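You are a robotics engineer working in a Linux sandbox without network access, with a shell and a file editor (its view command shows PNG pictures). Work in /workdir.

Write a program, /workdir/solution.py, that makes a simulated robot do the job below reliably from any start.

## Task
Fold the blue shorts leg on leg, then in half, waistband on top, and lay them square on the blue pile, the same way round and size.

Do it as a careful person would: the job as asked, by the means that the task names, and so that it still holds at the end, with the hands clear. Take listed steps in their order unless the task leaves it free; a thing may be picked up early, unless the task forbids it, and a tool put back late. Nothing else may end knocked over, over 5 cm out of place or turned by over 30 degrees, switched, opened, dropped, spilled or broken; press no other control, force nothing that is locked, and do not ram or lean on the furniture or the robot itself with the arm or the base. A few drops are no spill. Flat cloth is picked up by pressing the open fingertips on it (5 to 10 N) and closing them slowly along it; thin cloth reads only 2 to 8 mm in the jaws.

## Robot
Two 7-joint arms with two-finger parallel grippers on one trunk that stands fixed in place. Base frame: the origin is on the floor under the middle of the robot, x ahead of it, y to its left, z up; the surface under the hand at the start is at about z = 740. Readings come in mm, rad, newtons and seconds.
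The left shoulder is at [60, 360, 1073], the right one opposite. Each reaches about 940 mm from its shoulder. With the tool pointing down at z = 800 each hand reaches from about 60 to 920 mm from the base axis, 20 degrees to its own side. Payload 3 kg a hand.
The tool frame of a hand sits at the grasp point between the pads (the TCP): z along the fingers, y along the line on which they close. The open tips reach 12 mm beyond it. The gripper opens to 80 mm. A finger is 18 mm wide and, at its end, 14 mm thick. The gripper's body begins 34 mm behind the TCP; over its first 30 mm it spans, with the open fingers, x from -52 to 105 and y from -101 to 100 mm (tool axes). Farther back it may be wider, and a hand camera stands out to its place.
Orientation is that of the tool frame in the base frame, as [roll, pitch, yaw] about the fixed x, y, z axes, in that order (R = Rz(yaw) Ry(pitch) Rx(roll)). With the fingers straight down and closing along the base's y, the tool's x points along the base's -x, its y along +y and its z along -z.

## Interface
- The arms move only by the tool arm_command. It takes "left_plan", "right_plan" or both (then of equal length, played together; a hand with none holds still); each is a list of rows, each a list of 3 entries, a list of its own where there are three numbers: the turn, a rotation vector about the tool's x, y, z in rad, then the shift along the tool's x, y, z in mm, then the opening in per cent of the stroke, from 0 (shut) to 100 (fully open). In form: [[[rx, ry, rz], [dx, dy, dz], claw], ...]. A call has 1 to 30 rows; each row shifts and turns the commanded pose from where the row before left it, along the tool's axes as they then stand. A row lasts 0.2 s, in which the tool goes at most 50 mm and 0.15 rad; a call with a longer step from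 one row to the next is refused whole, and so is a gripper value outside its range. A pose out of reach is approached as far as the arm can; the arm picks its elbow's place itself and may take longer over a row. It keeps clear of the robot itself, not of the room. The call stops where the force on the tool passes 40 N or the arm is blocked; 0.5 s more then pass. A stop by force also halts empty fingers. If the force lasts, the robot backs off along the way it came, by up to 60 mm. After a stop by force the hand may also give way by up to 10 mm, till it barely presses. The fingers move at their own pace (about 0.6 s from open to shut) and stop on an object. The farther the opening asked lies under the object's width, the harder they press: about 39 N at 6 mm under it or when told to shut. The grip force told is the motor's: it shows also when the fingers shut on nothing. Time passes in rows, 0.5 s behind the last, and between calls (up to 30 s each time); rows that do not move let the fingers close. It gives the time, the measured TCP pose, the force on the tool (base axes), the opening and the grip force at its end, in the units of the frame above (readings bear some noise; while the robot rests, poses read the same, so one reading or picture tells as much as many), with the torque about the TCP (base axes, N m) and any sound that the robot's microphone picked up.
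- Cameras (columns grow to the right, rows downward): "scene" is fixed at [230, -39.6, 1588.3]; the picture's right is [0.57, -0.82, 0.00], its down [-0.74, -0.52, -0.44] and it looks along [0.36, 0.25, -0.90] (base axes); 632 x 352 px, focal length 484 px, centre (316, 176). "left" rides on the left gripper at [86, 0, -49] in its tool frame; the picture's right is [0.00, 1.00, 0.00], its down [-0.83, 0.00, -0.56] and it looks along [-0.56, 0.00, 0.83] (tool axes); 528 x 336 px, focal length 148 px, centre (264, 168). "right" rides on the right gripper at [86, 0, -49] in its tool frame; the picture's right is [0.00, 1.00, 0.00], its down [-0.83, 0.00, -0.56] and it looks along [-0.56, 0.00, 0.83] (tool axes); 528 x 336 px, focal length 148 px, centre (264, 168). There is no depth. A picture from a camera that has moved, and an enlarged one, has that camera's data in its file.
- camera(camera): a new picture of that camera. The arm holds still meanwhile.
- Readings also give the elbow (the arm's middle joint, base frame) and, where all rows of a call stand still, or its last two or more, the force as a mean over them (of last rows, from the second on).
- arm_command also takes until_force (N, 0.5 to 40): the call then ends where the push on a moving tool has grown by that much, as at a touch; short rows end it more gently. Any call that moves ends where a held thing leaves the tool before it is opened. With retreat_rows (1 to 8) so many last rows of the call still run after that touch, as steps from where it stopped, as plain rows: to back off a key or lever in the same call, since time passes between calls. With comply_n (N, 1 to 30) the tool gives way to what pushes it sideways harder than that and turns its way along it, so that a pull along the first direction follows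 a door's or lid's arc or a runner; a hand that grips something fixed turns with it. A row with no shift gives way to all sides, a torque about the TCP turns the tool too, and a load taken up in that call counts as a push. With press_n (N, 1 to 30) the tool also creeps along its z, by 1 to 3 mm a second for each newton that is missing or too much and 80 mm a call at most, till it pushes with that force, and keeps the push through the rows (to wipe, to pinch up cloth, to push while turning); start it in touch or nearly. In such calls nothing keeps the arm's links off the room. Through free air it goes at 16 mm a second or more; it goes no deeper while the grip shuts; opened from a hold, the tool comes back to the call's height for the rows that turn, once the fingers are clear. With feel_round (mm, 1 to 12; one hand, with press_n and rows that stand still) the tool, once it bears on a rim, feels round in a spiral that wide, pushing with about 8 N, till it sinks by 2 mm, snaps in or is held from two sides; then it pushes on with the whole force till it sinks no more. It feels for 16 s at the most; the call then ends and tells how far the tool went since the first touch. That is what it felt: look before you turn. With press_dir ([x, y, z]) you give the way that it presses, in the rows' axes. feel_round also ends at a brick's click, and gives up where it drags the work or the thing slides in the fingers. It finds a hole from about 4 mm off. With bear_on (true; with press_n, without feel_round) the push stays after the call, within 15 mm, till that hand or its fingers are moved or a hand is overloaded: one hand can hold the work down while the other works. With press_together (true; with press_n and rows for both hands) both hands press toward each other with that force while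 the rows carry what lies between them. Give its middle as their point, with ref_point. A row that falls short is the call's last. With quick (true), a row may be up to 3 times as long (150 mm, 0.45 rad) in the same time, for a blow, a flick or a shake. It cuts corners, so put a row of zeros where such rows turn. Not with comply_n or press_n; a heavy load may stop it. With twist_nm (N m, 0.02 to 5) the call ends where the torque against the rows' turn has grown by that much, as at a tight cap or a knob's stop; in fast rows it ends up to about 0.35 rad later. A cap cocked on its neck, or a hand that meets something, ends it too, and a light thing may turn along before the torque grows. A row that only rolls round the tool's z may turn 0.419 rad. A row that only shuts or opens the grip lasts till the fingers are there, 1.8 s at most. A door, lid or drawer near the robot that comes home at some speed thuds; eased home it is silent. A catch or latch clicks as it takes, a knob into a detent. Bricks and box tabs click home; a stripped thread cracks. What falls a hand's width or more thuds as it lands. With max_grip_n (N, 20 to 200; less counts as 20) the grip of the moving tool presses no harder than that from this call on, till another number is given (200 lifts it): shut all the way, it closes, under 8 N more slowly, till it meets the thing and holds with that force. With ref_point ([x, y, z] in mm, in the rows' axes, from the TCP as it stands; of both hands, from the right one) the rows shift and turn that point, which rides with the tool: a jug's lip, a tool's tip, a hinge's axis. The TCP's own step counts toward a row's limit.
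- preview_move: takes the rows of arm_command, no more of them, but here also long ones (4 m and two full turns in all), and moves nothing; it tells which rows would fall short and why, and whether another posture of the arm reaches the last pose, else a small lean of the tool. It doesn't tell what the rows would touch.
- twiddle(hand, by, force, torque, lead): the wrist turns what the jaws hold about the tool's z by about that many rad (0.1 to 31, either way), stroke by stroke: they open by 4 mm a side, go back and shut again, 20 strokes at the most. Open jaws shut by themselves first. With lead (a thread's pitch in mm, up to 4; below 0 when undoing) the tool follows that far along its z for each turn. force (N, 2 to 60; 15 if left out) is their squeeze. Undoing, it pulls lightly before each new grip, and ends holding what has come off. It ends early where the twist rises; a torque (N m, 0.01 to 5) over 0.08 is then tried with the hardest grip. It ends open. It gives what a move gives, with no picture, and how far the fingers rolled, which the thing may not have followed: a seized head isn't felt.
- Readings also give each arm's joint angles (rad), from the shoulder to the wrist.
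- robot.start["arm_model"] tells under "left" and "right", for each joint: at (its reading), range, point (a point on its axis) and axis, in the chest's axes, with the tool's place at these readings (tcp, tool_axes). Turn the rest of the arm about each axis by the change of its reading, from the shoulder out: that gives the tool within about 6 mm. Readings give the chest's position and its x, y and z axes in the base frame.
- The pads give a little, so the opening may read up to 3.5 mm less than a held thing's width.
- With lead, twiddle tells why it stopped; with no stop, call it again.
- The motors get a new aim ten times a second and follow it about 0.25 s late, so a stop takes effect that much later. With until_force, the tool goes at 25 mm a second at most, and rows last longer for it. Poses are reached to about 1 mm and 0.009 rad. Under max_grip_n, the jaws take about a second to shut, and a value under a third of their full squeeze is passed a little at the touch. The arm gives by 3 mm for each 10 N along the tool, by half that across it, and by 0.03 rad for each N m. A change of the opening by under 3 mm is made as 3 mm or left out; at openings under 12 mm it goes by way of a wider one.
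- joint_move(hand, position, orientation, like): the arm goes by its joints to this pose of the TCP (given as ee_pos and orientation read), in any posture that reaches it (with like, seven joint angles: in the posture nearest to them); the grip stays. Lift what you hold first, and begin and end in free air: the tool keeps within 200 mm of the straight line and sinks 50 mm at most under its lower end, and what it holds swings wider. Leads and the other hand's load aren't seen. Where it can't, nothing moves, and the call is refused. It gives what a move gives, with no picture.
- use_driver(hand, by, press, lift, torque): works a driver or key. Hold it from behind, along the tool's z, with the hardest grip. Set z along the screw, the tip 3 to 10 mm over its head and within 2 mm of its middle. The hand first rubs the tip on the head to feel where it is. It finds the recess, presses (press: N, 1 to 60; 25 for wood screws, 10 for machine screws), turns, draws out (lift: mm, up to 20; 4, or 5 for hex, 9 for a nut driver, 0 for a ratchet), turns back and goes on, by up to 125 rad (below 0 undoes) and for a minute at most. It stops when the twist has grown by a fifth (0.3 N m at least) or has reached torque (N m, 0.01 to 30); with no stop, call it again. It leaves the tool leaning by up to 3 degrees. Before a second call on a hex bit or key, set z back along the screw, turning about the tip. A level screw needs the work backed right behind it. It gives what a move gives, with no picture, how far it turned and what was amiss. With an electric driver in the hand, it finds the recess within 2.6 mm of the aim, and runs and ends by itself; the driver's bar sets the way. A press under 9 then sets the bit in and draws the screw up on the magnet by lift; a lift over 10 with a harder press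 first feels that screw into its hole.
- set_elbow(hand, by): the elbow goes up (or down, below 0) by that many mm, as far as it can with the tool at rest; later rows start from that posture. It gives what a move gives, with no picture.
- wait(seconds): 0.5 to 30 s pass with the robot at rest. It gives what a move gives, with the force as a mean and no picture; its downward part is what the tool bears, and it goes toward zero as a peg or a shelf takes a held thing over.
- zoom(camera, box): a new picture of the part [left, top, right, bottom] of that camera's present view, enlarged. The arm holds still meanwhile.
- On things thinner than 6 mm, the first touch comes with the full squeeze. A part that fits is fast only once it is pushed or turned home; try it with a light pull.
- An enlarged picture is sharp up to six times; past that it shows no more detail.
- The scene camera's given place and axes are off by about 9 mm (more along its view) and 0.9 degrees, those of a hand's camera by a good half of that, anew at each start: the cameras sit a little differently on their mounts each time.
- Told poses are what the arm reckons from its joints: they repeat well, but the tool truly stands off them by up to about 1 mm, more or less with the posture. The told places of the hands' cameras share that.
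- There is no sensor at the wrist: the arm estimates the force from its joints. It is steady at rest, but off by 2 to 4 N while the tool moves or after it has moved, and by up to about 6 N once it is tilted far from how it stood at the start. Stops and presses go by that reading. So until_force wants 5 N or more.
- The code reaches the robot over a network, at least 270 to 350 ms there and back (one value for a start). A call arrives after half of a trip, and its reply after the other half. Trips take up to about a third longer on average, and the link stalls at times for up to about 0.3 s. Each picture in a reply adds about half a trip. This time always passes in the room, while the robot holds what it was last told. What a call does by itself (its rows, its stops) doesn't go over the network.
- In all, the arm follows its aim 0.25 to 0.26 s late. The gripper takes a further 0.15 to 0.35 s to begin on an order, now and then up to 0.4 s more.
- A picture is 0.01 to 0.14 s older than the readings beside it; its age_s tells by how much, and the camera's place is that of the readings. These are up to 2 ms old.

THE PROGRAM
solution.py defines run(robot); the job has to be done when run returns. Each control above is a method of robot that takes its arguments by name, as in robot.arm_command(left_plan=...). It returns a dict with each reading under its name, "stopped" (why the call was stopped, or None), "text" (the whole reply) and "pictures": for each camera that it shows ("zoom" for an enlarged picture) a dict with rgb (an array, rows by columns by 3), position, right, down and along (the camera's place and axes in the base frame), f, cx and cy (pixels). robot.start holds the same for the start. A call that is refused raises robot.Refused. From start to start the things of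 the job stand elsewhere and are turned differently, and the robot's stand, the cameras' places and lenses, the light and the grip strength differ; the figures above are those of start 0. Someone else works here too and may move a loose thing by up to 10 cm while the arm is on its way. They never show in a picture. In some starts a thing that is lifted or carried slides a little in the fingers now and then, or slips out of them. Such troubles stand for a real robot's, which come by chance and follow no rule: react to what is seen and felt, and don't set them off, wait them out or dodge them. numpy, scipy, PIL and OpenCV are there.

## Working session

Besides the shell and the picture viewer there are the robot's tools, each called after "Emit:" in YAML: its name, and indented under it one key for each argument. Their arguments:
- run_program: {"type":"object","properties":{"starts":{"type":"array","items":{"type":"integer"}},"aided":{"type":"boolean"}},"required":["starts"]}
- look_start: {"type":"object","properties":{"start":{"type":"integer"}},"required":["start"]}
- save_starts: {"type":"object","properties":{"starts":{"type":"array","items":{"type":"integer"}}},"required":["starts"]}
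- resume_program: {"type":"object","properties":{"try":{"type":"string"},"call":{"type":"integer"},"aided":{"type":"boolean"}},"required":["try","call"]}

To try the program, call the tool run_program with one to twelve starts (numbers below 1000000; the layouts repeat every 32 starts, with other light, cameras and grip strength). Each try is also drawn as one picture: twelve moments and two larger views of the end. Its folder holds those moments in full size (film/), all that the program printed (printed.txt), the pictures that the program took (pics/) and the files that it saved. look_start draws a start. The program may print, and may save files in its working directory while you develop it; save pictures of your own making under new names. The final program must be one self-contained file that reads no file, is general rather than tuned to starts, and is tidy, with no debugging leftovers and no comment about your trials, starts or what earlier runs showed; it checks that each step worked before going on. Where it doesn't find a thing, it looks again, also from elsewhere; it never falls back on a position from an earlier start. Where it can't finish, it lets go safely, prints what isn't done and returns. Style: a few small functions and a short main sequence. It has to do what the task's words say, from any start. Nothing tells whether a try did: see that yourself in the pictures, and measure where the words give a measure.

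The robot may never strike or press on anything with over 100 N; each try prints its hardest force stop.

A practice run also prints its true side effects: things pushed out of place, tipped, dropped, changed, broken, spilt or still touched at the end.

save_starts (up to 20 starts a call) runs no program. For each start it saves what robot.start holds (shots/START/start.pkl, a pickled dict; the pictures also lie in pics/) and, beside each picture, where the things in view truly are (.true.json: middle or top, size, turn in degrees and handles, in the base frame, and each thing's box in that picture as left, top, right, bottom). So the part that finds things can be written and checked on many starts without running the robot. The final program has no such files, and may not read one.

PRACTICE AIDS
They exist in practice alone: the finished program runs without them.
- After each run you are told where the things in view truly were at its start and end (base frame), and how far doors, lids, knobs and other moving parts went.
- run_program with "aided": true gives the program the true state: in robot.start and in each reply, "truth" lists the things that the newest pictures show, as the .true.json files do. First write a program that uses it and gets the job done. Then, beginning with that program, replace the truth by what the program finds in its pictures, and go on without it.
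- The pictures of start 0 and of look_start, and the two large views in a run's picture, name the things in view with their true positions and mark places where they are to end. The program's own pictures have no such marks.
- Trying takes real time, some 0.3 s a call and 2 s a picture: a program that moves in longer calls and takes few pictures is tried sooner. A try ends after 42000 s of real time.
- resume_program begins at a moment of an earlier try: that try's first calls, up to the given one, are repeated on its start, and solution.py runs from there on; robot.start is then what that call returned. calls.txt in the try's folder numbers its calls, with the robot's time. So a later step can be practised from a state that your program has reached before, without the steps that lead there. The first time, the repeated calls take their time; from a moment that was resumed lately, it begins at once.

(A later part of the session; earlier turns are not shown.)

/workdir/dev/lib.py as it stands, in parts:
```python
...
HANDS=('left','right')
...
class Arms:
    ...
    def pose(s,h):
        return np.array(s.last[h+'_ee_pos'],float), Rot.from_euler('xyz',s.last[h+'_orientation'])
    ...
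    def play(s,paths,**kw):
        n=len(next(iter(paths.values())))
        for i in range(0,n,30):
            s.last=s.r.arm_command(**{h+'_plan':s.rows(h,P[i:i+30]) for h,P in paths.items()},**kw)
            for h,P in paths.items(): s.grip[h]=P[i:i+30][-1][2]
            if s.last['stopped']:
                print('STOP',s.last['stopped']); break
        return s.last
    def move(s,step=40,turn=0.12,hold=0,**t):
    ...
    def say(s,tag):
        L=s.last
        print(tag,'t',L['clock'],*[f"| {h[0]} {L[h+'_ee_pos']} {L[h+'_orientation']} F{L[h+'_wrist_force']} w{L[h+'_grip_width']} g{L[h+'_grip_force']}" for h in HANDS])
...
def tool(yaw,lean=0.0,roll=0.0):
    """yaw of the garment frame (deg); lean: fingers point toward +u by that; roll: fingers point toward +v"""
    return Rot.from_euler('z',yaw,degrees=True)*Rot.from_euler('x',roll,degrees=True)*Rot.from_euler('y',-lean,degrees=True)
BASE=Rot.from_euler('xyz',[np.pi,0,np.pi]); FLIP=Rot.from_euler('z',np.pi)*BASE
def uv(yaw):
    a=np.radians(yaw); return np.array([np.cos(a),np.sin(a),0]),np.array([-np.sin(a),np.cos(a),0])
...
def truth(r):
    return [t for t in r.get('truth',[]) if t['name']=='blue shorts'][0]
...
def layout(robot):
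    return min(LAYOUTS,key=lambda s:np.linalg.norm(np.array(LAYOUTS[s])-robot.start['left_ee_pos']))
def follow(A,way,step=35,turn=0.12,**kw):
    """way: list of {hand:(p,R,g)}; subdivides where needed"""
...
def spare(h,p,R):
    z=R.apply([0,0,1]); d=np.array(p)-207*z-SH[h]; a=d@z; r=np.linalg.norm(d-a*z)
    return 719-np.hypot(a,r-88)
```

View /workdir/dev/a.png

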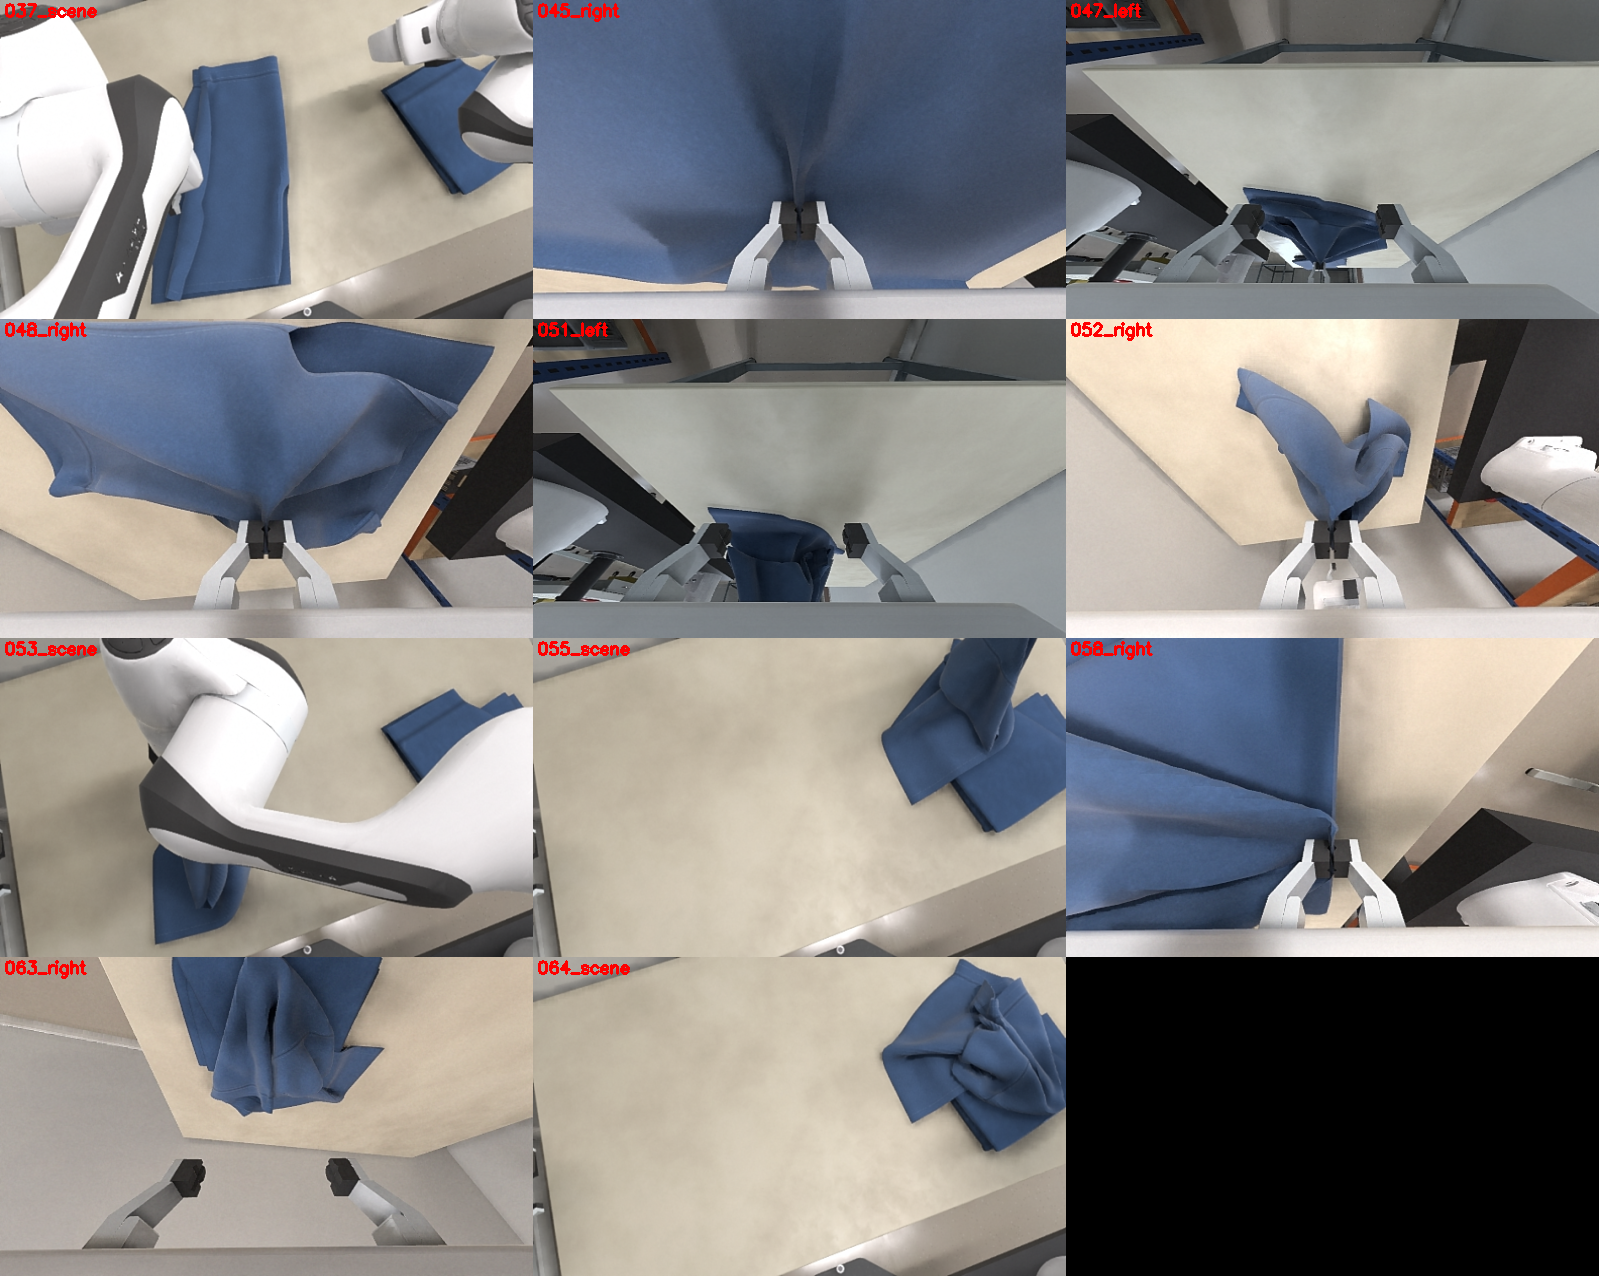

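```bash
cd /workdir; cat >> dev/lib.py <<'EOF'
_LOG=[]
def log(*a):
    s=' '.join(str(np.round(x,1).tolist()) if isinstance(x,(np.ndarray,float,np.floating)) else str(x) for x in a)
    with open('log.txt','a') as f: f.write(s+'\n')
def _say(s,tag):
    L=s.last
    log(tag,'t',L['clock'],*[f"| {h[0]} {np.round(L[h+'_ee_pos']).astype(int).tolist()} F{L[h+'_wrist_force']} w{L[h+'_grip_width']}" for h in HANDS],L.get('stopped') or '')
Arms.say=_say
def shot(A,cam,tag):
    r=A.r.camera(camera=cam); p=r['pictures'][cam]
    _LOG.append(tag); n=len(_LOG)
    cv2.imwrite(f'v{n:02d}_{tag}.png',p['rgb'][:,:,::-1])
    pickle.dump(p,open(f'v{n:02d}_{tag}.pkl','wb'))
    T=[t for t in r.get('truth',[]) if t['name']=='blue shorts']
    return p,(T[0] if T else None)
def frame(T):
    C=np.array(T['own_corners'],float); H=(C[0]+C[1])/2; d=(C[2]+C[3])/2-H; H[2]=752
    return H,np.degrees(np.arctan2(d[1],d[0]))
def check(A,**t):
    for h,v in t.items():
        e=np.linalg.norm(A.pose(h)[0]-v[0])
        if e>4: log('  SHORT',h,e,A.last['text'][:300].replace('\n',' '))
def go(A,step=45,turn=0.14,hold=0,**t):
    A.move(step=step,turn=turn,hold=hold,**t); check(A,**t)
def squeeze(A,spec,force,n=10,wait=4,end=0):
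    """spec: hand -> TCP travel while the grip goes to end"""
    z=[0,0,0]; plans={}
    for h,d in spec.items():
        g=A.grip[h]; e=end[h] if isinstance(end,dict) else end; s=(A.pose(h)[1].inv().apply(d)/n).tolist()
        plans[h+'_plan']=[[z,z,g]]*wait+[[z,s,g+(e-g)*k/n] for k in range(1,n+1)]+[[z,z,e]]*2
        A.grip[h]=e
    A.last=A.r.arm_command(press_n=force,**plans)
EOF
cat > dev/e6.py <<'EOF'
IDS=[0,3,4,5,7,11,18,22,24,27,28,29]
def stage_b(A,H,th,H2,k):
    u,v=uv(th); mode=['slide','pinch'][k%2]; s=[70,150,230][k//2%3]; via=k>=6
    half=np.interp(s,[0,185,200,300,480],[317,305,293,270,196])
    def at(H,th,inset,z,g):
        u,v=uv(th)
        if mode=='slide': return {'left':(H+s*u+(half-inset)*v+z*Z,tool(th-90)*BASE,g),'right':(H+s*u-(half-inset)*v+z*Z,tool(th+90)*BASE,g)}
        return {'left':(H+s*u+(half-inset)*v+z*Z,tool(th)*BASE,g),'right':(H+s*u-(half-inset)*v+z*Z,tool(th)*BASE,g)}
    legs=[(H,th)]+([(H+80*v,th+6)] if via else [])+[(H2,0)]
    log('B',mode,s,via)
    if mode=='slide':
        go(A,**at(H,th,14,60,60)); go(A,step=25,**at(H,th,14,10,60))
        squeeze(A,{h:0*u for h in HANDS},5,n=1,end=60); A.say('pressed')
        for (a,b),(c,d) in zip(legs,legs[1:]):
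            n=int(np.linalg.norm(c-a)/12)+1; P={h:[] for h in HANDS}
            for i in range(1,n+1):
                w=at(a+(c-a)*i/n,b+(d-b)*i/n,14,0,60)
                for h in HANDS:
                    q=w[h][0].copy(); q[2]=A.pose(h)[0][2]; P[h].append((q,w[h][1],60))
            A.play(P,press_n=5); A.say('slid')
        go(A,**at(H2,0,14,70,60))
    else:
        go(A,**at(H,th,28,60,45)); go(A,step=25,**at(H,th,28,11,45))
        squeeze(A,{'left':-16*v,'right':16*v},9); A.say('pinched')
        follow(A,[at(a,b,44,10,0) for a,b in legs],step=15); A.say('moved')
        u,v=uv(0)
        go(A,**at(H2,0,44,6,0))
        squeeze(A,{'left':16*v,'right':-16*v},4,n=6,wait=2,end=45); A.say('unpinched')
        go(A,**at(H2,0,28,70,45))
def stage_c(A,H,th,k):
    u,v=uv(th); yw=30; ln=27; endyaw=[0,-25][k%2]; lw=[20,30][k//2%2]
    e=uv(th+yw)[1]
    outer=H+24*u+311*v; ph=outer-27*e+3*Z; Rh=tool(th+yw,ln)*BASE
    pw=H+458*u+181*v+3*Z; Rw=tool(th,lw)*FLIP
    log('C',endyaw,lw,'spare',spare('right',ph,Rh),spare('left',H+458*u-190*v+10*Z,tool(th,30)*FLIP))
    go(A,left=(pw+130*Z-60*u+60*v,tool(th-100,0)*BASE,50),right=([400,0,900],tool(10,0)*BASE,50))
    go(A,left=(pw+70*Z,Rw,50),right=(ph+70*Z,Rh,50))
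    back=lambda p,R,d:p-d*R.apply(Z)
    go(A,step=25,left=(back(pw,Rw,12),Rw),right=(back(ph,Rh,12),Rh)); A.say('low')
    shot(A,'left','c_low_l'); shot(A,'right','c_low_r')
    squeeze(A,{'left':-18*v,'right':-18*e},10); A.say('pinched')
    if min(A.last[h+'_grip_width'] for h in HANDS)<1: log('MISSED'); return False
    sh=(A.pose('right')[0]-H)@u; rh=(A.pose('right')[0]-H)@v+6; rw=169
    log('sh,rh',sh,rh)
    def at(a,b,f,ds=0,dz=0):
        return {'right':(H+(sh+ds)*u+a*rh*v+(3+b*rh+dz)*Z,tool(th+yw+(endyaw-yw)*f,ln*max(0,1-1.6*f))*BASE,0),
                'left':(H+(458+ds)*u+a*rw*v+(3+b*rw+dz)*Z,tool(th,lw+(30-lw)*f)*FLIP,0)}
    W=[at(np.cos(a),np.sin(a),a/np.pi) for a in np.radians(np.linspace(6,95,15))]
    follow(A,W); A.say('apex'); check(A,**W[-1]); shot(A,'scene','c_apex')
    ds=[0,-10][k//4%2]
    W=[at(-(0.087+0.8*q),0.996-0.8*q+0.08*np.sin(np.pi*q),0.53+0.47*q,ds*q) for q in np.linspace(0,1,14)[1:]]
    W.append(at(-1.02,0,1,ds,13))
    follow(A,W); A.say('end'); check(A,**W[-1]); shot(A,'left','c_end_l'); shot(A,'right','c_end_r')
    pl,pr=A.pose('left')[0],A.pose('right')[0]; e=uv(th+endyaw)[1]
    A.move(left=(pl-15*v,None,50),right=(pr-15*e,None,50),step=5)
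    A.move(left=(pl-35*v+8*Z,),right=(pr-50*e+8*Z,),step=12)
    go(A,left=(pl-30*v+90*Z-20*u,),right=(pr-50*e+90*Z,)); A.say('released')
    R=tool(th+90)*BASE
    go(A,left=(H+330*u+60*v+200*Z,tool(th-90)*BASE,100),right=(H+250*u-150*v+60*Z,R,60))
    follow(A,[{'right':(H+250*u-t*v+z*Z,R,60)} for t,z in[(150,9),(310,9),(320,60)]],step=20); A.say('stroke')
    return True
def survey(A,H,th,tag):
    u,v=uv(th)
    go(A,left=(H+240*u-70*v+300*Z,tool(th-90,-30)*BASE,100),right=(H+240*u-480*v+200*Z,tool(th+90)*BASE,100))
    return shot(A,'left',tag)
def attempt(A,tag,P,R,op,force,shift,lift=50):
    go(A,**{h:(P[h]+60*Z,R[h],op) for h in HANDS}); go(A,step=25,**{h:(P[h]+16*Z,R[h],op) for h in HANDS})
    squeeze(A,{h:0*Z for h in HANDS},force,n=1,wait=5,end=op); A.say(tag+' pressed'); log('   torque',A.last['left_ft_torque'],A.last['right_ft_torque'])
    squeeze(A,shift,force,n=14,wait=0); A.say(tag+' pinched')
    Q={h:A.pose(h)[0] for h in HANDS}
    go(A,step=20,**{h:(Q[h]+lift*Z,R[h],0) for h in HANDS}); A.say(tag+' lifted')
    shot(A,'left',tag+'_l'); shot(A,'right',tag+'_r'); shot(A,'scene',tag+'_s')
    return Q
def putback(A,Q,R,op,shift):
    go(A,step=20,**{h:(Q[h]+8*Z,R[h],0) for h in HANDS})
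    squeeze(A,{h:-shift[h] for h in HANDS},4,n=7,wait=2,end=op)
    go(A,**{h:(A.pose(h)[0]+60*Z,R[h],op) for h in HANDS})
def run(robot):
    A=Arms(robot); t0=time.time(); k=IDS.index(layout(robot))
    H,th=frame(truth(robot.start))
    stage_b(A,H,th,np.array([285,80,752.]),k)
    go(A,left=([470,200,1100],tool(0,-25)*BASE,100),right=([470,-200,1000],tool(0,0)*BASE,100))
    p,T=shot(A,'left','b_end'); log('after B',T['own_corners'],time.time()-t0)
    H,th=frame(T)
    if not stage_c(A,H,th,k): return
    p,T=survey(A,H,th,'c_done'); log('after C',T['own_corners'],T['top_z'],time.time()-t0)
    u,v=uv(th)
    # A: fold line, closing along s
    op=[60,100][k%2]; force=[10,18,28][k//2%3]; ins=[5,16][k//6]; log('A',op,force,ins)
    R={'left':tool(th-90)*BASE,'right':tool(th+90)*BASE}; sh={h:0*u for h in HANDS}
    Q=attempt(A,'A',{'left':H+250*u-ins*v,'right':H+250*u-(280-ins)*v},R,op,force,sh); putback(A,Q,R,op,sh)
    # W: waistband, closing along s
    if k<6: op=[60,100][k%2]; force=[10,18,28][k//2]; dh=0; so=480-8
    else: op=90; force=[8,16][k%2]; dh=[3,6,9][(k-6)//2]; so=480+18
    w=op*0.8; al=np.degrees(np.arctan2(dh,w+14)); log('W',op,force,dh)
    tilt=Rot.from_rotvec(np.radians(al)*v)
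    R={'left':tilt*tool(th-90,14)*BASE,'right':tilt*tool(th+90,14)*BASE}; sh={h:-(w/2-4)*u for h in HANDS}
    s=so-7-w/2
    Q=attempt(A,'W',{'left':H+s*u-22*v,'right':H+s*u-172*v},R,op,force,sh)
    log(time.time()-t0)
    s0=(Q['left']-H)@u
    def at(s,z): return {h:(Q[h]+(s-s0)*u+z*Z,tool(th+(90 if h=='right' else -90),14)*BASE,0) for h in HANDS}
    follow(A,[at(s0-30,120),at(220,380),at(200,470),at(330,470)]); A.say('hang'); shot(A,'scene','hang'); shot(A,'left','hang_l')
    follow(A,[at(330,440),at(110,230),at(200,200),at(300,110),at(350,30)],step=25); A.say('laid'); shot(A,'scene','laid')
    P={h:A.pose(h)[0] for h in HANDS}
    A.move(step=5,**{h:(P[h]+20*u,None,60) for h in HANDS}); A.move(**{h:(P[h]+50*u+60*Z,None,60) for h in HANDS})
    p,T=survey(A,H,th,'d_done'); log('after D',T['own_corners'],T['top_z'],time.time()-t0)
EOF
cat dev/lib.py dev/e6.py > solution.py; python3 -c "
import ast;ast.parse(open('solution.py').read())"
cat > dev/fake.py <<'EOF'
"""kinematic stand-in for the robot: catches python errors and reach shortfalls"""
import sys,pickle,json,os,numpy as np,importlib.util
from scipy.spatial.transform import Rotation as Rot
sid=int(sys.argv[1]); st=pickle.load(open(f'/workdir/shots/{sid}/start.pkl','rb'))
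T={}
for c in['scene','left','right']:
    for t in json.load(open(f'/workdir/shots/{sid}/pics/000_{c}.true.json'))['things']: T[(t['name'],tuple(t['centre']))]=t
st['truth']=list(T.values())
sp=importlib.util.spec_from_file_location('s','/workdir/solution.py'); S=importlib.util.module_from_spec(sp); sp.loader.exec_module(S)
os.makedirs('/tmp/fk',exist_ok=True); os.chdir('/tmp/fk'); open('log.txt','w')
class Refused(Exception): pass
class R:
    start=st; Refused=Refused
    def __init__(s): s.s=dict(st); s.s['stopped']=None; s.s['text']=''; s.n=0
    def arm_command(s,**k):
        s.s=dict(s.s); s.n+=1
        assert len({len(k[h+'_plan']) for h in('left','right') if h+'_plan' in k})==1
        for h in('left','right'):
            if h+'_plan' not in k: continue
            p=np.array(s.s[h+'_ee_pos']); Q=Rot.from_euler('xyz',s.s[h+'_orientation']); m=1e9
            assert 1<=len(k[h+'_plan'])<=30
            for r,d,g in k[h+'_plan']:
                assert np.linalg.norm(d)<=50 and np.linalg.norm(r)<=0.15 and 0<=g<=100,(r,d,g)
                p=p+Q.apply(d); Q=Q*Rot.from_rotvec(r); m=min(m,S.spare(h,p,Q))
            if 'press_n' in k: p=p+Q.apply([0,0,1])*(p[2]-756)/-Q.apply([0,0,1])[2] if p[2]<775 else p
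            if m<10: print('call',s.n,h,'reach margin',round(m),p.round())
            s.s[h+'_ee_pos']=p.tolist(); s.s[h+'_orientation']=Q.as_euler('xyz').tolist(); s.s[h+'_grip_width']=max(5,g*0.8); n=len(k[h+'_plan'])
        s.s['clock']=round(s.s['clock']+0.2*n+0.85,1)
        return s.s
    def camera(s,camera):
        s.s=dict(s.s); s.s['clock']=round(s.s['clock']+0.6,1)
        if len(sys.argv)>2:
            for t in s.s['truth']:
                if t['name']=='blue shorts': t['own_corners']=[[285,397,746],[285,-237,746],[765,-116,746],[765,276,746]]
        return s.s
r=R(); S.run(r); print('calls',r.n,'clock',r.s['clock'])
EOF
python3 dev/fake.py 0 b; cat /tmp/fk/log.txt | cut -c1-150; python3 dev/fake.py 29 b
```

```text
calls 36 clock 100.9
B slide 70 False
pressed t 6.8 | l [411, 368, 756] F[0.0, 0.0, 0.0] w48.0 | r [409, -229, 756] F[0.0, 0.0, 0.0] w48.0 
slid t 8.7 | l [355, 378, 756] F[0.0, 0.0, 0.0] w48.0 | r [355, -218, 756] F[0.0, 0.0, 0.0] w48.0 
after B [[285, 397, 746], [285, -237, 746], [765, -116, 746], [765, 276, 746]] 0.0
C 0 20 spare 77.9 34.2
low t 21.9 | l [739, 261, 766] F[0.0, 0.0, 0.0] w40.0 | r [318, 365, 766] F[0.0, 0.0, 0.0] w40.0 
pinched t 27.2 | l [743, 243, 756] F[0.0, 0.0, 0.0] w5 | r [331, 352, 756] F[0.0, 0.0, 0.0] w5 
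sh,rh 46.1 277.8
apex t 31.1 | l [743, 65, 923] F[0.0, 0.0, 0.0] w5 | r [331, 56, 1032] F[0.0, 0.0, 0.0] w5 
end t 35.6 | l [743, -92, 768] F[0.0, 0.0, 0.0] w5 | r [331, -203, 768] F[0.0, 0.0, 0.0] w5 
released t 41.0 | l [723, -122, 858] F[0.0, 0.0, 0.0] w40.0 | r [331, -253, 858] F[0.0, 0.0, 0.0] w40.0 
stroke t 47.9 | l [615, 140, 952] F[0.0, 0.0, 0.0] w80.0 | r [535, -240, 812] F[0.0, 0.0, 0.0] w48.0 
after C [[285, 397, 746], [285, -237, 746], [765, -116, 746], [765, 276, 746]] 758.0 0.1
A 60 10 5
A pressed t 56.2 | l [535, 75, 756] F[0.0, 0.0, 0.0] w48.0 | r [535, -195, 756] F[0.0, 0.0, 0.0] w48.0 
   torque [0.0, 0.0, 0.0] [0.0, 0.0, 0.0]
A pinched t 60.3 | l [535, 75, 756] F[0.0, 0.0, 0.0] w5 | r [535, -195, 756] F[0.0, 0.0, 0.0] w5 
A lifted t 61.8 | l [535, 75, 806] F[0.0, 0.0, 0.0] w5 | r [535, -195, 806] F[0.0, 0.0, 0.0] w5 
W 60 10 0
W pressed t 74.6 | l [726, 55, 756] F[0.0, 0.0, 0.0] w48.0 | r [726, -89, 756] F[0.0, 0.0, 0.0] w48.0 
   torque [0.0, 0.0, 0.0] [0.0, 0.0, 0.0]
W pinched t 78.6 | l [706, 55, 756] F[0.0, 0.0, 0.0] w5 | r [706, -89, 756] F[0.0, 0.0, 0.0] w5 
W lifted t 80.0 | l [706, 55, 806] F[0.0, 0.0, 0.0] w5 | r [706, -89, 806] F[0.0, 0.0, 0.0] w5 
0.2
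hang t 86.4 | l [615, 55, 1226] F[0.0, 0.0, 0.0] w5 | r [615, -89, 1226] F[0.0, 0.0, 0.0] w5 
laid t 94.2 | l [635, 55, 786] F[0.0, 0.0, 0.0] w5 | r [635, -89, 786] F[0.0, 0.0, 0.0] w5 
after D [[285, 397, 746], [285, -237, 746], [765, -116, 746], [765, 276, 746]] 758.0 0.3
calls 38 clock 107.2
```

Emit:
run_program:
  starts: [0,3,4,5,7,11,18,22,24,27,28,29]
  aided: true

```text
start 0: the program ran to its end; ended at 109 s after 53 calls; force stops 0; side effects: none; picture: runs/010_start0/film.png
truly, at the start (base frame, mm): blue shorts middle [578.0, 70.0, 743.0], its own corners (two of the hem, then the upper outer ends) [[340.0, 387.0, 746.0], [340.0, -247.0, 746.0], [820.0, -128.0, 747.0], [819.0, 265.0, 751.0]], the middle of its top edge [820.0, 70.0, 742.0], 100% lying open; folded blue shorts middle [525.0, -464.0, 764.0], turned -83.0 degrees; folded blue shorts middle [518.0, -462.0, 748.0], turned -86.0 degrees
truly, at the end (base frame, mm): blue shorts middle [545.0, -62.0, 756.0], its own corners (two of the hem, then the upper outer ends) [[653.0, -179.0, 743.0], [673.0, -154.0, 743.0], [674.0, -99.0, 743.0], [681.0, -107.0, 763.0]], the middle of its top edge [674.0, 62.0, 758.0], 28% lying open; folded blue shorts middle [525.0, -464.0, 764.0], turned -83.0 degrees; folded blue shorts middle [518.0, -462.0, 748.0], turned -86.0 degrees

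start 3: the program ran to its end; ended at 128 s after 55 calls; force stops 1, the hardest at 40 N; side effects: none; picture: runs/010_start3/film.png
truly, at the start (base frame, mm): blue shorts middle [578.0, 70.0, 743.0], its own corners (two of the hem, then the upper outer ends) [[340.0, 387.0, 746.0], [340.0, -247.0, 746.0], [820.0, -128.0, 747.0], [819.0, 265.0, 751.0]], the middle of its top edge [820.0, 70.0, 742.0], 100% lying open; folded blue shorts middle [664.0, -464.0, 764.0], turned -114.0 degrees; folded blue shorts middle [672.0, -449.0, 748.0], turned -116.0 degrees
truly, at the end (base frame, mm): blue shorts middle [549.0, -83.0, 761.0], its own corners (two of the hem, then the upper outer ends) [[544.0, -137.0, 741.0], [585.0, -168.0, 741.0], [684.0, -113.0, 745.0], [683.0, -142.0, 751.0]], the middle of its top edge [631.0, -12.0, 755.0], 20% lying open; folded blue shorts middle [664.0, -464.0, 764.0], turned -114.0 degrees; folded blue shorts middle [672.0, -449.0, 748.0], turned -116.0 degrees

start 4: the program ran to its end; ended at 116 s after 53 calls; force stops 0; side effects: none; picture: runs/010_start4/film.png
truly, at the start (base frame, mm): blue shorts middle [578.0, 70.0, 743.0], its own corners (two of the hem, then the upper outer ends) [[340.0, 387.0, 746.0], [340.0, -247.0, 746.0], [820.0, -128.0, 747.0], [819.0, 265.0, 751.0]], the middle of its top edge [820.0, 70.0, 742.0], 100% lying open; folded blue shorts middle [509.0, -457.0, 764.0], turned -77.0 degrees; folded blue shorts middle [503.0, -452.0, 748.0], turned -80.0 degrees
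truly, at the end (base frame, mm): blue shorts middle [547.0, -2.0, 759.0], its own corners (two of the hem, then the upper outer ends) [[576.0, -92.0, 741.0], [584.0, 20.0, 742.0], [559.0, -4.0, 771.0], [658.0, -121.0, 747.0]], the middle of its top edge [658.0, 51.0, 756.0], 25% lying open; folded blue shorts middle [509.0, -457.0, 764.0], turned -77.0 degrees; folded blue shorts middle [503.0, -452.0, 748.0], turned -80.0 degrees

start 5: the program ran to its end; ended at 122 s after 55 calls; force stops 0; side effects: none; picture: runs/010_start5/film.png
truly, at the start (base frame, mm): blue shorts middle [578.0, 70.0, 743.0], its own corners (two of the hem, then the upper outer ends) [[340.0, 387.0, 746.0], [340.0, -247.0, 746.0], [820.0, -128.0, 747.0], [819.0, 265.0, 751.0]], the middle of its top edge [820.0, 70.0, 742.0], 100% lying open; folded blue shorts middle [552.0, -482.0, 764.0], turned -85.0 degrees; folded blue shorts middle [545.0, -481.0, 748.0], turned -87.0 degrees
truly, at the end (base frame, mm): blue shorts middle [553.0, -50.0, 758.0], its own corners (two of the hem, then the upper outer ends) [[570.0, -118.0, 741.0], [619.0, -170.0, 743.0], [667.0, -106.0, 746.0], [679.0, -120.0, 760.0]], the middle of its top edge [674.0, 59.0, 756.0], 23% lying open; folded blue shorts middle [552.0, -482.0, 764.0], turned -85.0 degrees; folded blue shorts middle [545.0, -481.0, 748.0], turned -87.0 degrees

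start 7: the program ran to its end; ended at 113 s after 53 calls; force stops 1, the hardest at 44 N; side effects: none; picture: runs/010_start7/film.png
truly, at the start (base frame, mm): blue shorts middle [578.0, 70.0, 743.0], its own corners (two of the hem, then the upper outer ends) [[340.0, 387.0, 746.0], [340.0, -247.0, 746.0], [820.0, -128.0, 747.0], [819.0, 265.0, 751.0]], the middle of its top edge [820.0, 70.0, 742.0], 100% lying open; folded blue shorts middle [625.0, -482.0, 764.0], turned -77.0 degrees; folded blue shorts middle [619.0, -476.0, 748.0], turned -79.0 degrees
truly, at the end (base frame, mm): blue shorts middle [551.0, -29.0, 759.0], its own corners (two of the hem, then the upper outer ends) [[578.0, -106.0, 741.0], [573.0, -58.0, 741.0], [536.0, 91.0, 757.0], [673.0, -117.0, 754.0]], the middle of its top edge [654.0, 57.0, 781.0], 25% lying open; folded blue shorts middle [625.0, -482.0, 764.0], turned -77.0 degrees; folded blue shorts middle [619.0, -476.0, 748.0], turned -79.0 degrees

start 11: the program ran to its end; ended at 117 s after 55 calls; force stops 0; side effects: none; picture: runs/010_start11/film.png
truly, at the start (base frame, mm): blue shorts middle [578.0, 70.0, 743.0], its own corners (two of the hem, then the upper outer ends) [[340.0, 387.0, 746.0], [340.0, -247.0, 746.0], [820.0, -128.0, 747.0], [819.0, 265.0, 751.0]], the middle of its top edge [820.0, 70.0, 742.0], 100% lying open; folded blue shorts middle [509.0, -479.0, 764.0], turned -94.0 degrees; folded blue shorts middle [501.0, -475.0, 748.0], turned -97.0 degrees
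truly, at the end (base frame, mm): blue shorts middle [560.0, -59.0, 755.0], its own corners (two of the hem, then the upper outer ends) [[585.0, -143.0, 741.0], [632.0, -183.0, 748.0], [686.0, -119.0, 741.0], [690.0, -142.0, 751.0]], the middle of its top edge [697.0, 44.0, 753.0], 26% lying open; folded blue shorts middle [509.0, -479.0, 764.0], turned -94.0 degrees; folded blue shorts middle [501.0, -475.0, 748.0], turned -97.0 degrees

start 18: the program ran to its end; ended at 121 s after 54 calls; force stops 1, the hardest at 40 N; side effects: none; picture: runs/010_start18/film.png
truly, at the start (base frame, mm): blue shorts middle [578.0, 70.0, 743.0], its own corners (two of the hem, then the upper outer ends) [[340.0, 387.0, 746.0], [340.0, -247.0, 746.0], [820.0, -128.0, 747.0], [819.0, 265.0, 751.0]], the middle of its top edge [820.0, 70.0, 742.0], 100% lying open; folded blue shorts middle [524.0, -467.0, 764.0], turned -71.0 degrees; folded blue shorts middle [512.0, -458.0, 748.0], turned -74.0 degrees
truly, at the end (base frame, mm): blue shorts middle [560.0, -48.0, 759.0], its own corners (two of the hem, then the upper outer ends) [[581.0, -172.0, 741.0], [632.0, -67.0, 742.0], [520.0, -10.0, 761.0], [658.0, -165.0, 766.0]], the middle of its top edge [663.0, 14.0, 775.0], 27% lying open; folded blue shorts middle [524.0, -467.0, 764.0], turned -71.0 degrees; folded blue shorts middle [512.0, -458.0, 748.0], turned -74.0 degrees
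STOP stopped in row 7 (left hand): the force on the tool passed its limit at 40 N (the readings are from after the stop); the commanded pose is now the measured one

start 22: the program ran to its end; ended at 141 s after 55 calls; force stops 0; side effects: none; picture: runs/010_start22/film.png
truly, at the start (base frame, mm): blue shorts middle [578.0, 70.0, 743.0], its own corners (two of the hem, then the upper outer ends) [[340.0, 387.0, 746.0], [340.0, -247.0, 746.0], [820.0, -128.0, 747.0], [819.0, 265.0, 751.0]], the middle of its top edge [820.0, 70.0, 742.0], 100% lying open; folded blue shorts middle [616.0, -512.0, 764.0], turned -86.0 degrees; folded blue shorts middle [608.0, -511.0, 748.0], turned -89.0 degrees
truly, at the end (base frame, mm): blue shorts middle [553.0, -67.0, 761.0], its own corners (two of the hem, then the upper outer ends) [[613.0, -106.0, 741.0], [654.0, -184.0, 743.0], [657.0, -100.0, 757.0], [660.0, -132.0, 768.0]], the middle of its top edge [655.0, 45.0, 766.0], 22% lying open; folded blue shorts middle [616.0, -512.0, 764.0], turned -86.0 degrees; folded blue shorts middle [608.0, -511.0, 748.0], turned -89.0 degrees

start 24: the program ran to its end; ended at 125 s after 54 calls; force stops 1, the hardest at 40 N; side effects: none; picture: runs/010_start24/film.png
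truly, at the start (base frame, mm): blue shorts middle [578.0, 70.0, 743.0], its own corners (two of the hem, then the upper outer ends) [[340.0, 387.0, 746.0], [340.0, -247.0, 746.0], [820.0, -128.0, 747.0], [819.0, 265.0, 751.0]], the middle of its top edge [820.0, 70.0, 742.0], 100% lying open; folded blue shorts middle [525.0, -444.0, 764.0], turned -100.0 degrees; folded blue shorts middle [521.0, -435.0, 748.0], turned -102.0 degrees
truly, at the end (base frame, mm): blue shorts middle [563.0, -73.0, 754.0], its own corners (two of the hem, then the upper outer ends) [[561.0, -154.0, 741.0], [634.0, -205.0, 741.0], [680.0, -140.0, 749.0], [691.0, -144.0, 780.0]], the middle of its top edge [704.0, 30.0, 753.0], 27% lying open; folded blue shorts middle [525.0, -444.0, 764.0], turned -100.0 degrees; folded blue shorts middle [521.0, -435.0, 748.0], turned -102.0 degrees
STOP stopped in row 7 (left hand): the force on the tool passed its limit at 40 N (the readings are from after the stop); the commanded pose is now the measured one

start 27: the program ran to its end; ended at 135 s after 55 calls; force stops 0; side effects: none; picture: runs/010_start27/film.png
truly, at the start (base frame, mm): blue shorts middle [578.0, 70.0, 743.0], its own corners (two of the hem, then the upper outer ends) [[340.0, 387.0, 746.0], [340.0, -247.0, 746.0], [820.0, -128.0, 747.0], [819.0, 265.0, 751.0]], the middle of its top edge [820.0, 70.0, 742.0], 100% lying open; folded blue shorts middle [527.0, -431.0, 764.0], turned -90.0 degrees; folded blue shorts middle [519.0, -432.0, 748.0], turned -93.0 degrees
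truly, at the end (base frame, mm): blue shorts middle [563.0, -63.0, 760.0], its own corners (two of the hem, then the upper outer ends) [[615.0, -99.0, 741.0], [637.0, -196.0, 742.0], [665.0, -98.0, 776.0], [666.0, -112.0, 792.0]], the middle of its top edge [659.0, 64.0, 758.0], 22% lying open; folded blue shorts middle [527.0, -431.0, 764.0], turned -90.0 degrees; folded blue shorts middle [519.0, -432.0, 748.0], turned -93.0 degrees

start 28: the program ran to its end; ended at 122 s after 54 calls; force stops 1, the hardest at 58 N; side effects: none; picture: runs/010_start28/film.png
truly, at the start (base frame, mm): blue shorts middle [578.0, 70.0, 743.0], its own corners (two of the hem, then the upper outer ends) [[340.0, 387.0, 746.0], [340.0, -247.0, 746.0], [820.0, -128.0, 747.0], [819.0, 265.0, 751.0]], the middle of its top edge [820.0, 70.0, 742.0], 100% lying open; folded blue shorts middle [661.0, -451.0, 764.0], turned -93.0 degrees; folded blue shorts middle [652.0, -447.0, 748.0], turned -96.0 degrees
truly, at the end (base frame, mm): blue shorts middle [542.0, -47.0, 753.0], its own corners (two of the hem, then the upper outer ends) [[552.0, -98.0, 741.0], [600.0, -181.0, 741.0], [667.0, -95.0, 743.0], [670.0, -105.0, 774.0]], the middle of its top edge [674.0, 64.0, 762.0], 27% lying open; folded blue shorts middle [661.0, -451.0, 764.0], turned -93.0 degrees; folded blue shorts middle [652.0, -447.0, 748.0], turned -96.0 degrees

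start 29: the program ran to its end; ended at 133 s after 55 calls; force stops 1, the hardest at 52 N; side effects: none; picture: runs/010_start29/film.png
truly, at the start (base frame, mm): blue shorts middle [578.0, 70.0, 743.0], its own corners (two of the hem, then the upper outer ends) [[340.0, 387.0, 746.0], [340.0, -247.0, 746.0], [820.0, -128.0, 747.0], [819.0, 265.0, 751.0]], the middle of its top edge [820.0, 70.0, 742.0], 100% lying open; folded blue shorts middle [587.0, -466.0, 764.0], turned -77.0 degrees; folded blue shorts middle [581.0, -460.0, 748.0], turned -79.0 degrees
truly, at the end (base frame, mm): blue shorts middle [567.0, -63.0, 758.0], its own corners (two of the hem, then the upper outer ends) [[607.0, -128.0, 741.0], [646.0, -214.0, 743.0], [666.0, -98.0, 765.0], [665.0, -112.0, 776.0]], the middle of its top edge [660.0, 62.0, 768.0], 26% lying open; folded blue shorts middle [587.0, -466.0, 764.0], turned -77.0 degrees; folded blue shorts middle [581.0, -460.0, 748.0], turned -79.0 degrees
```

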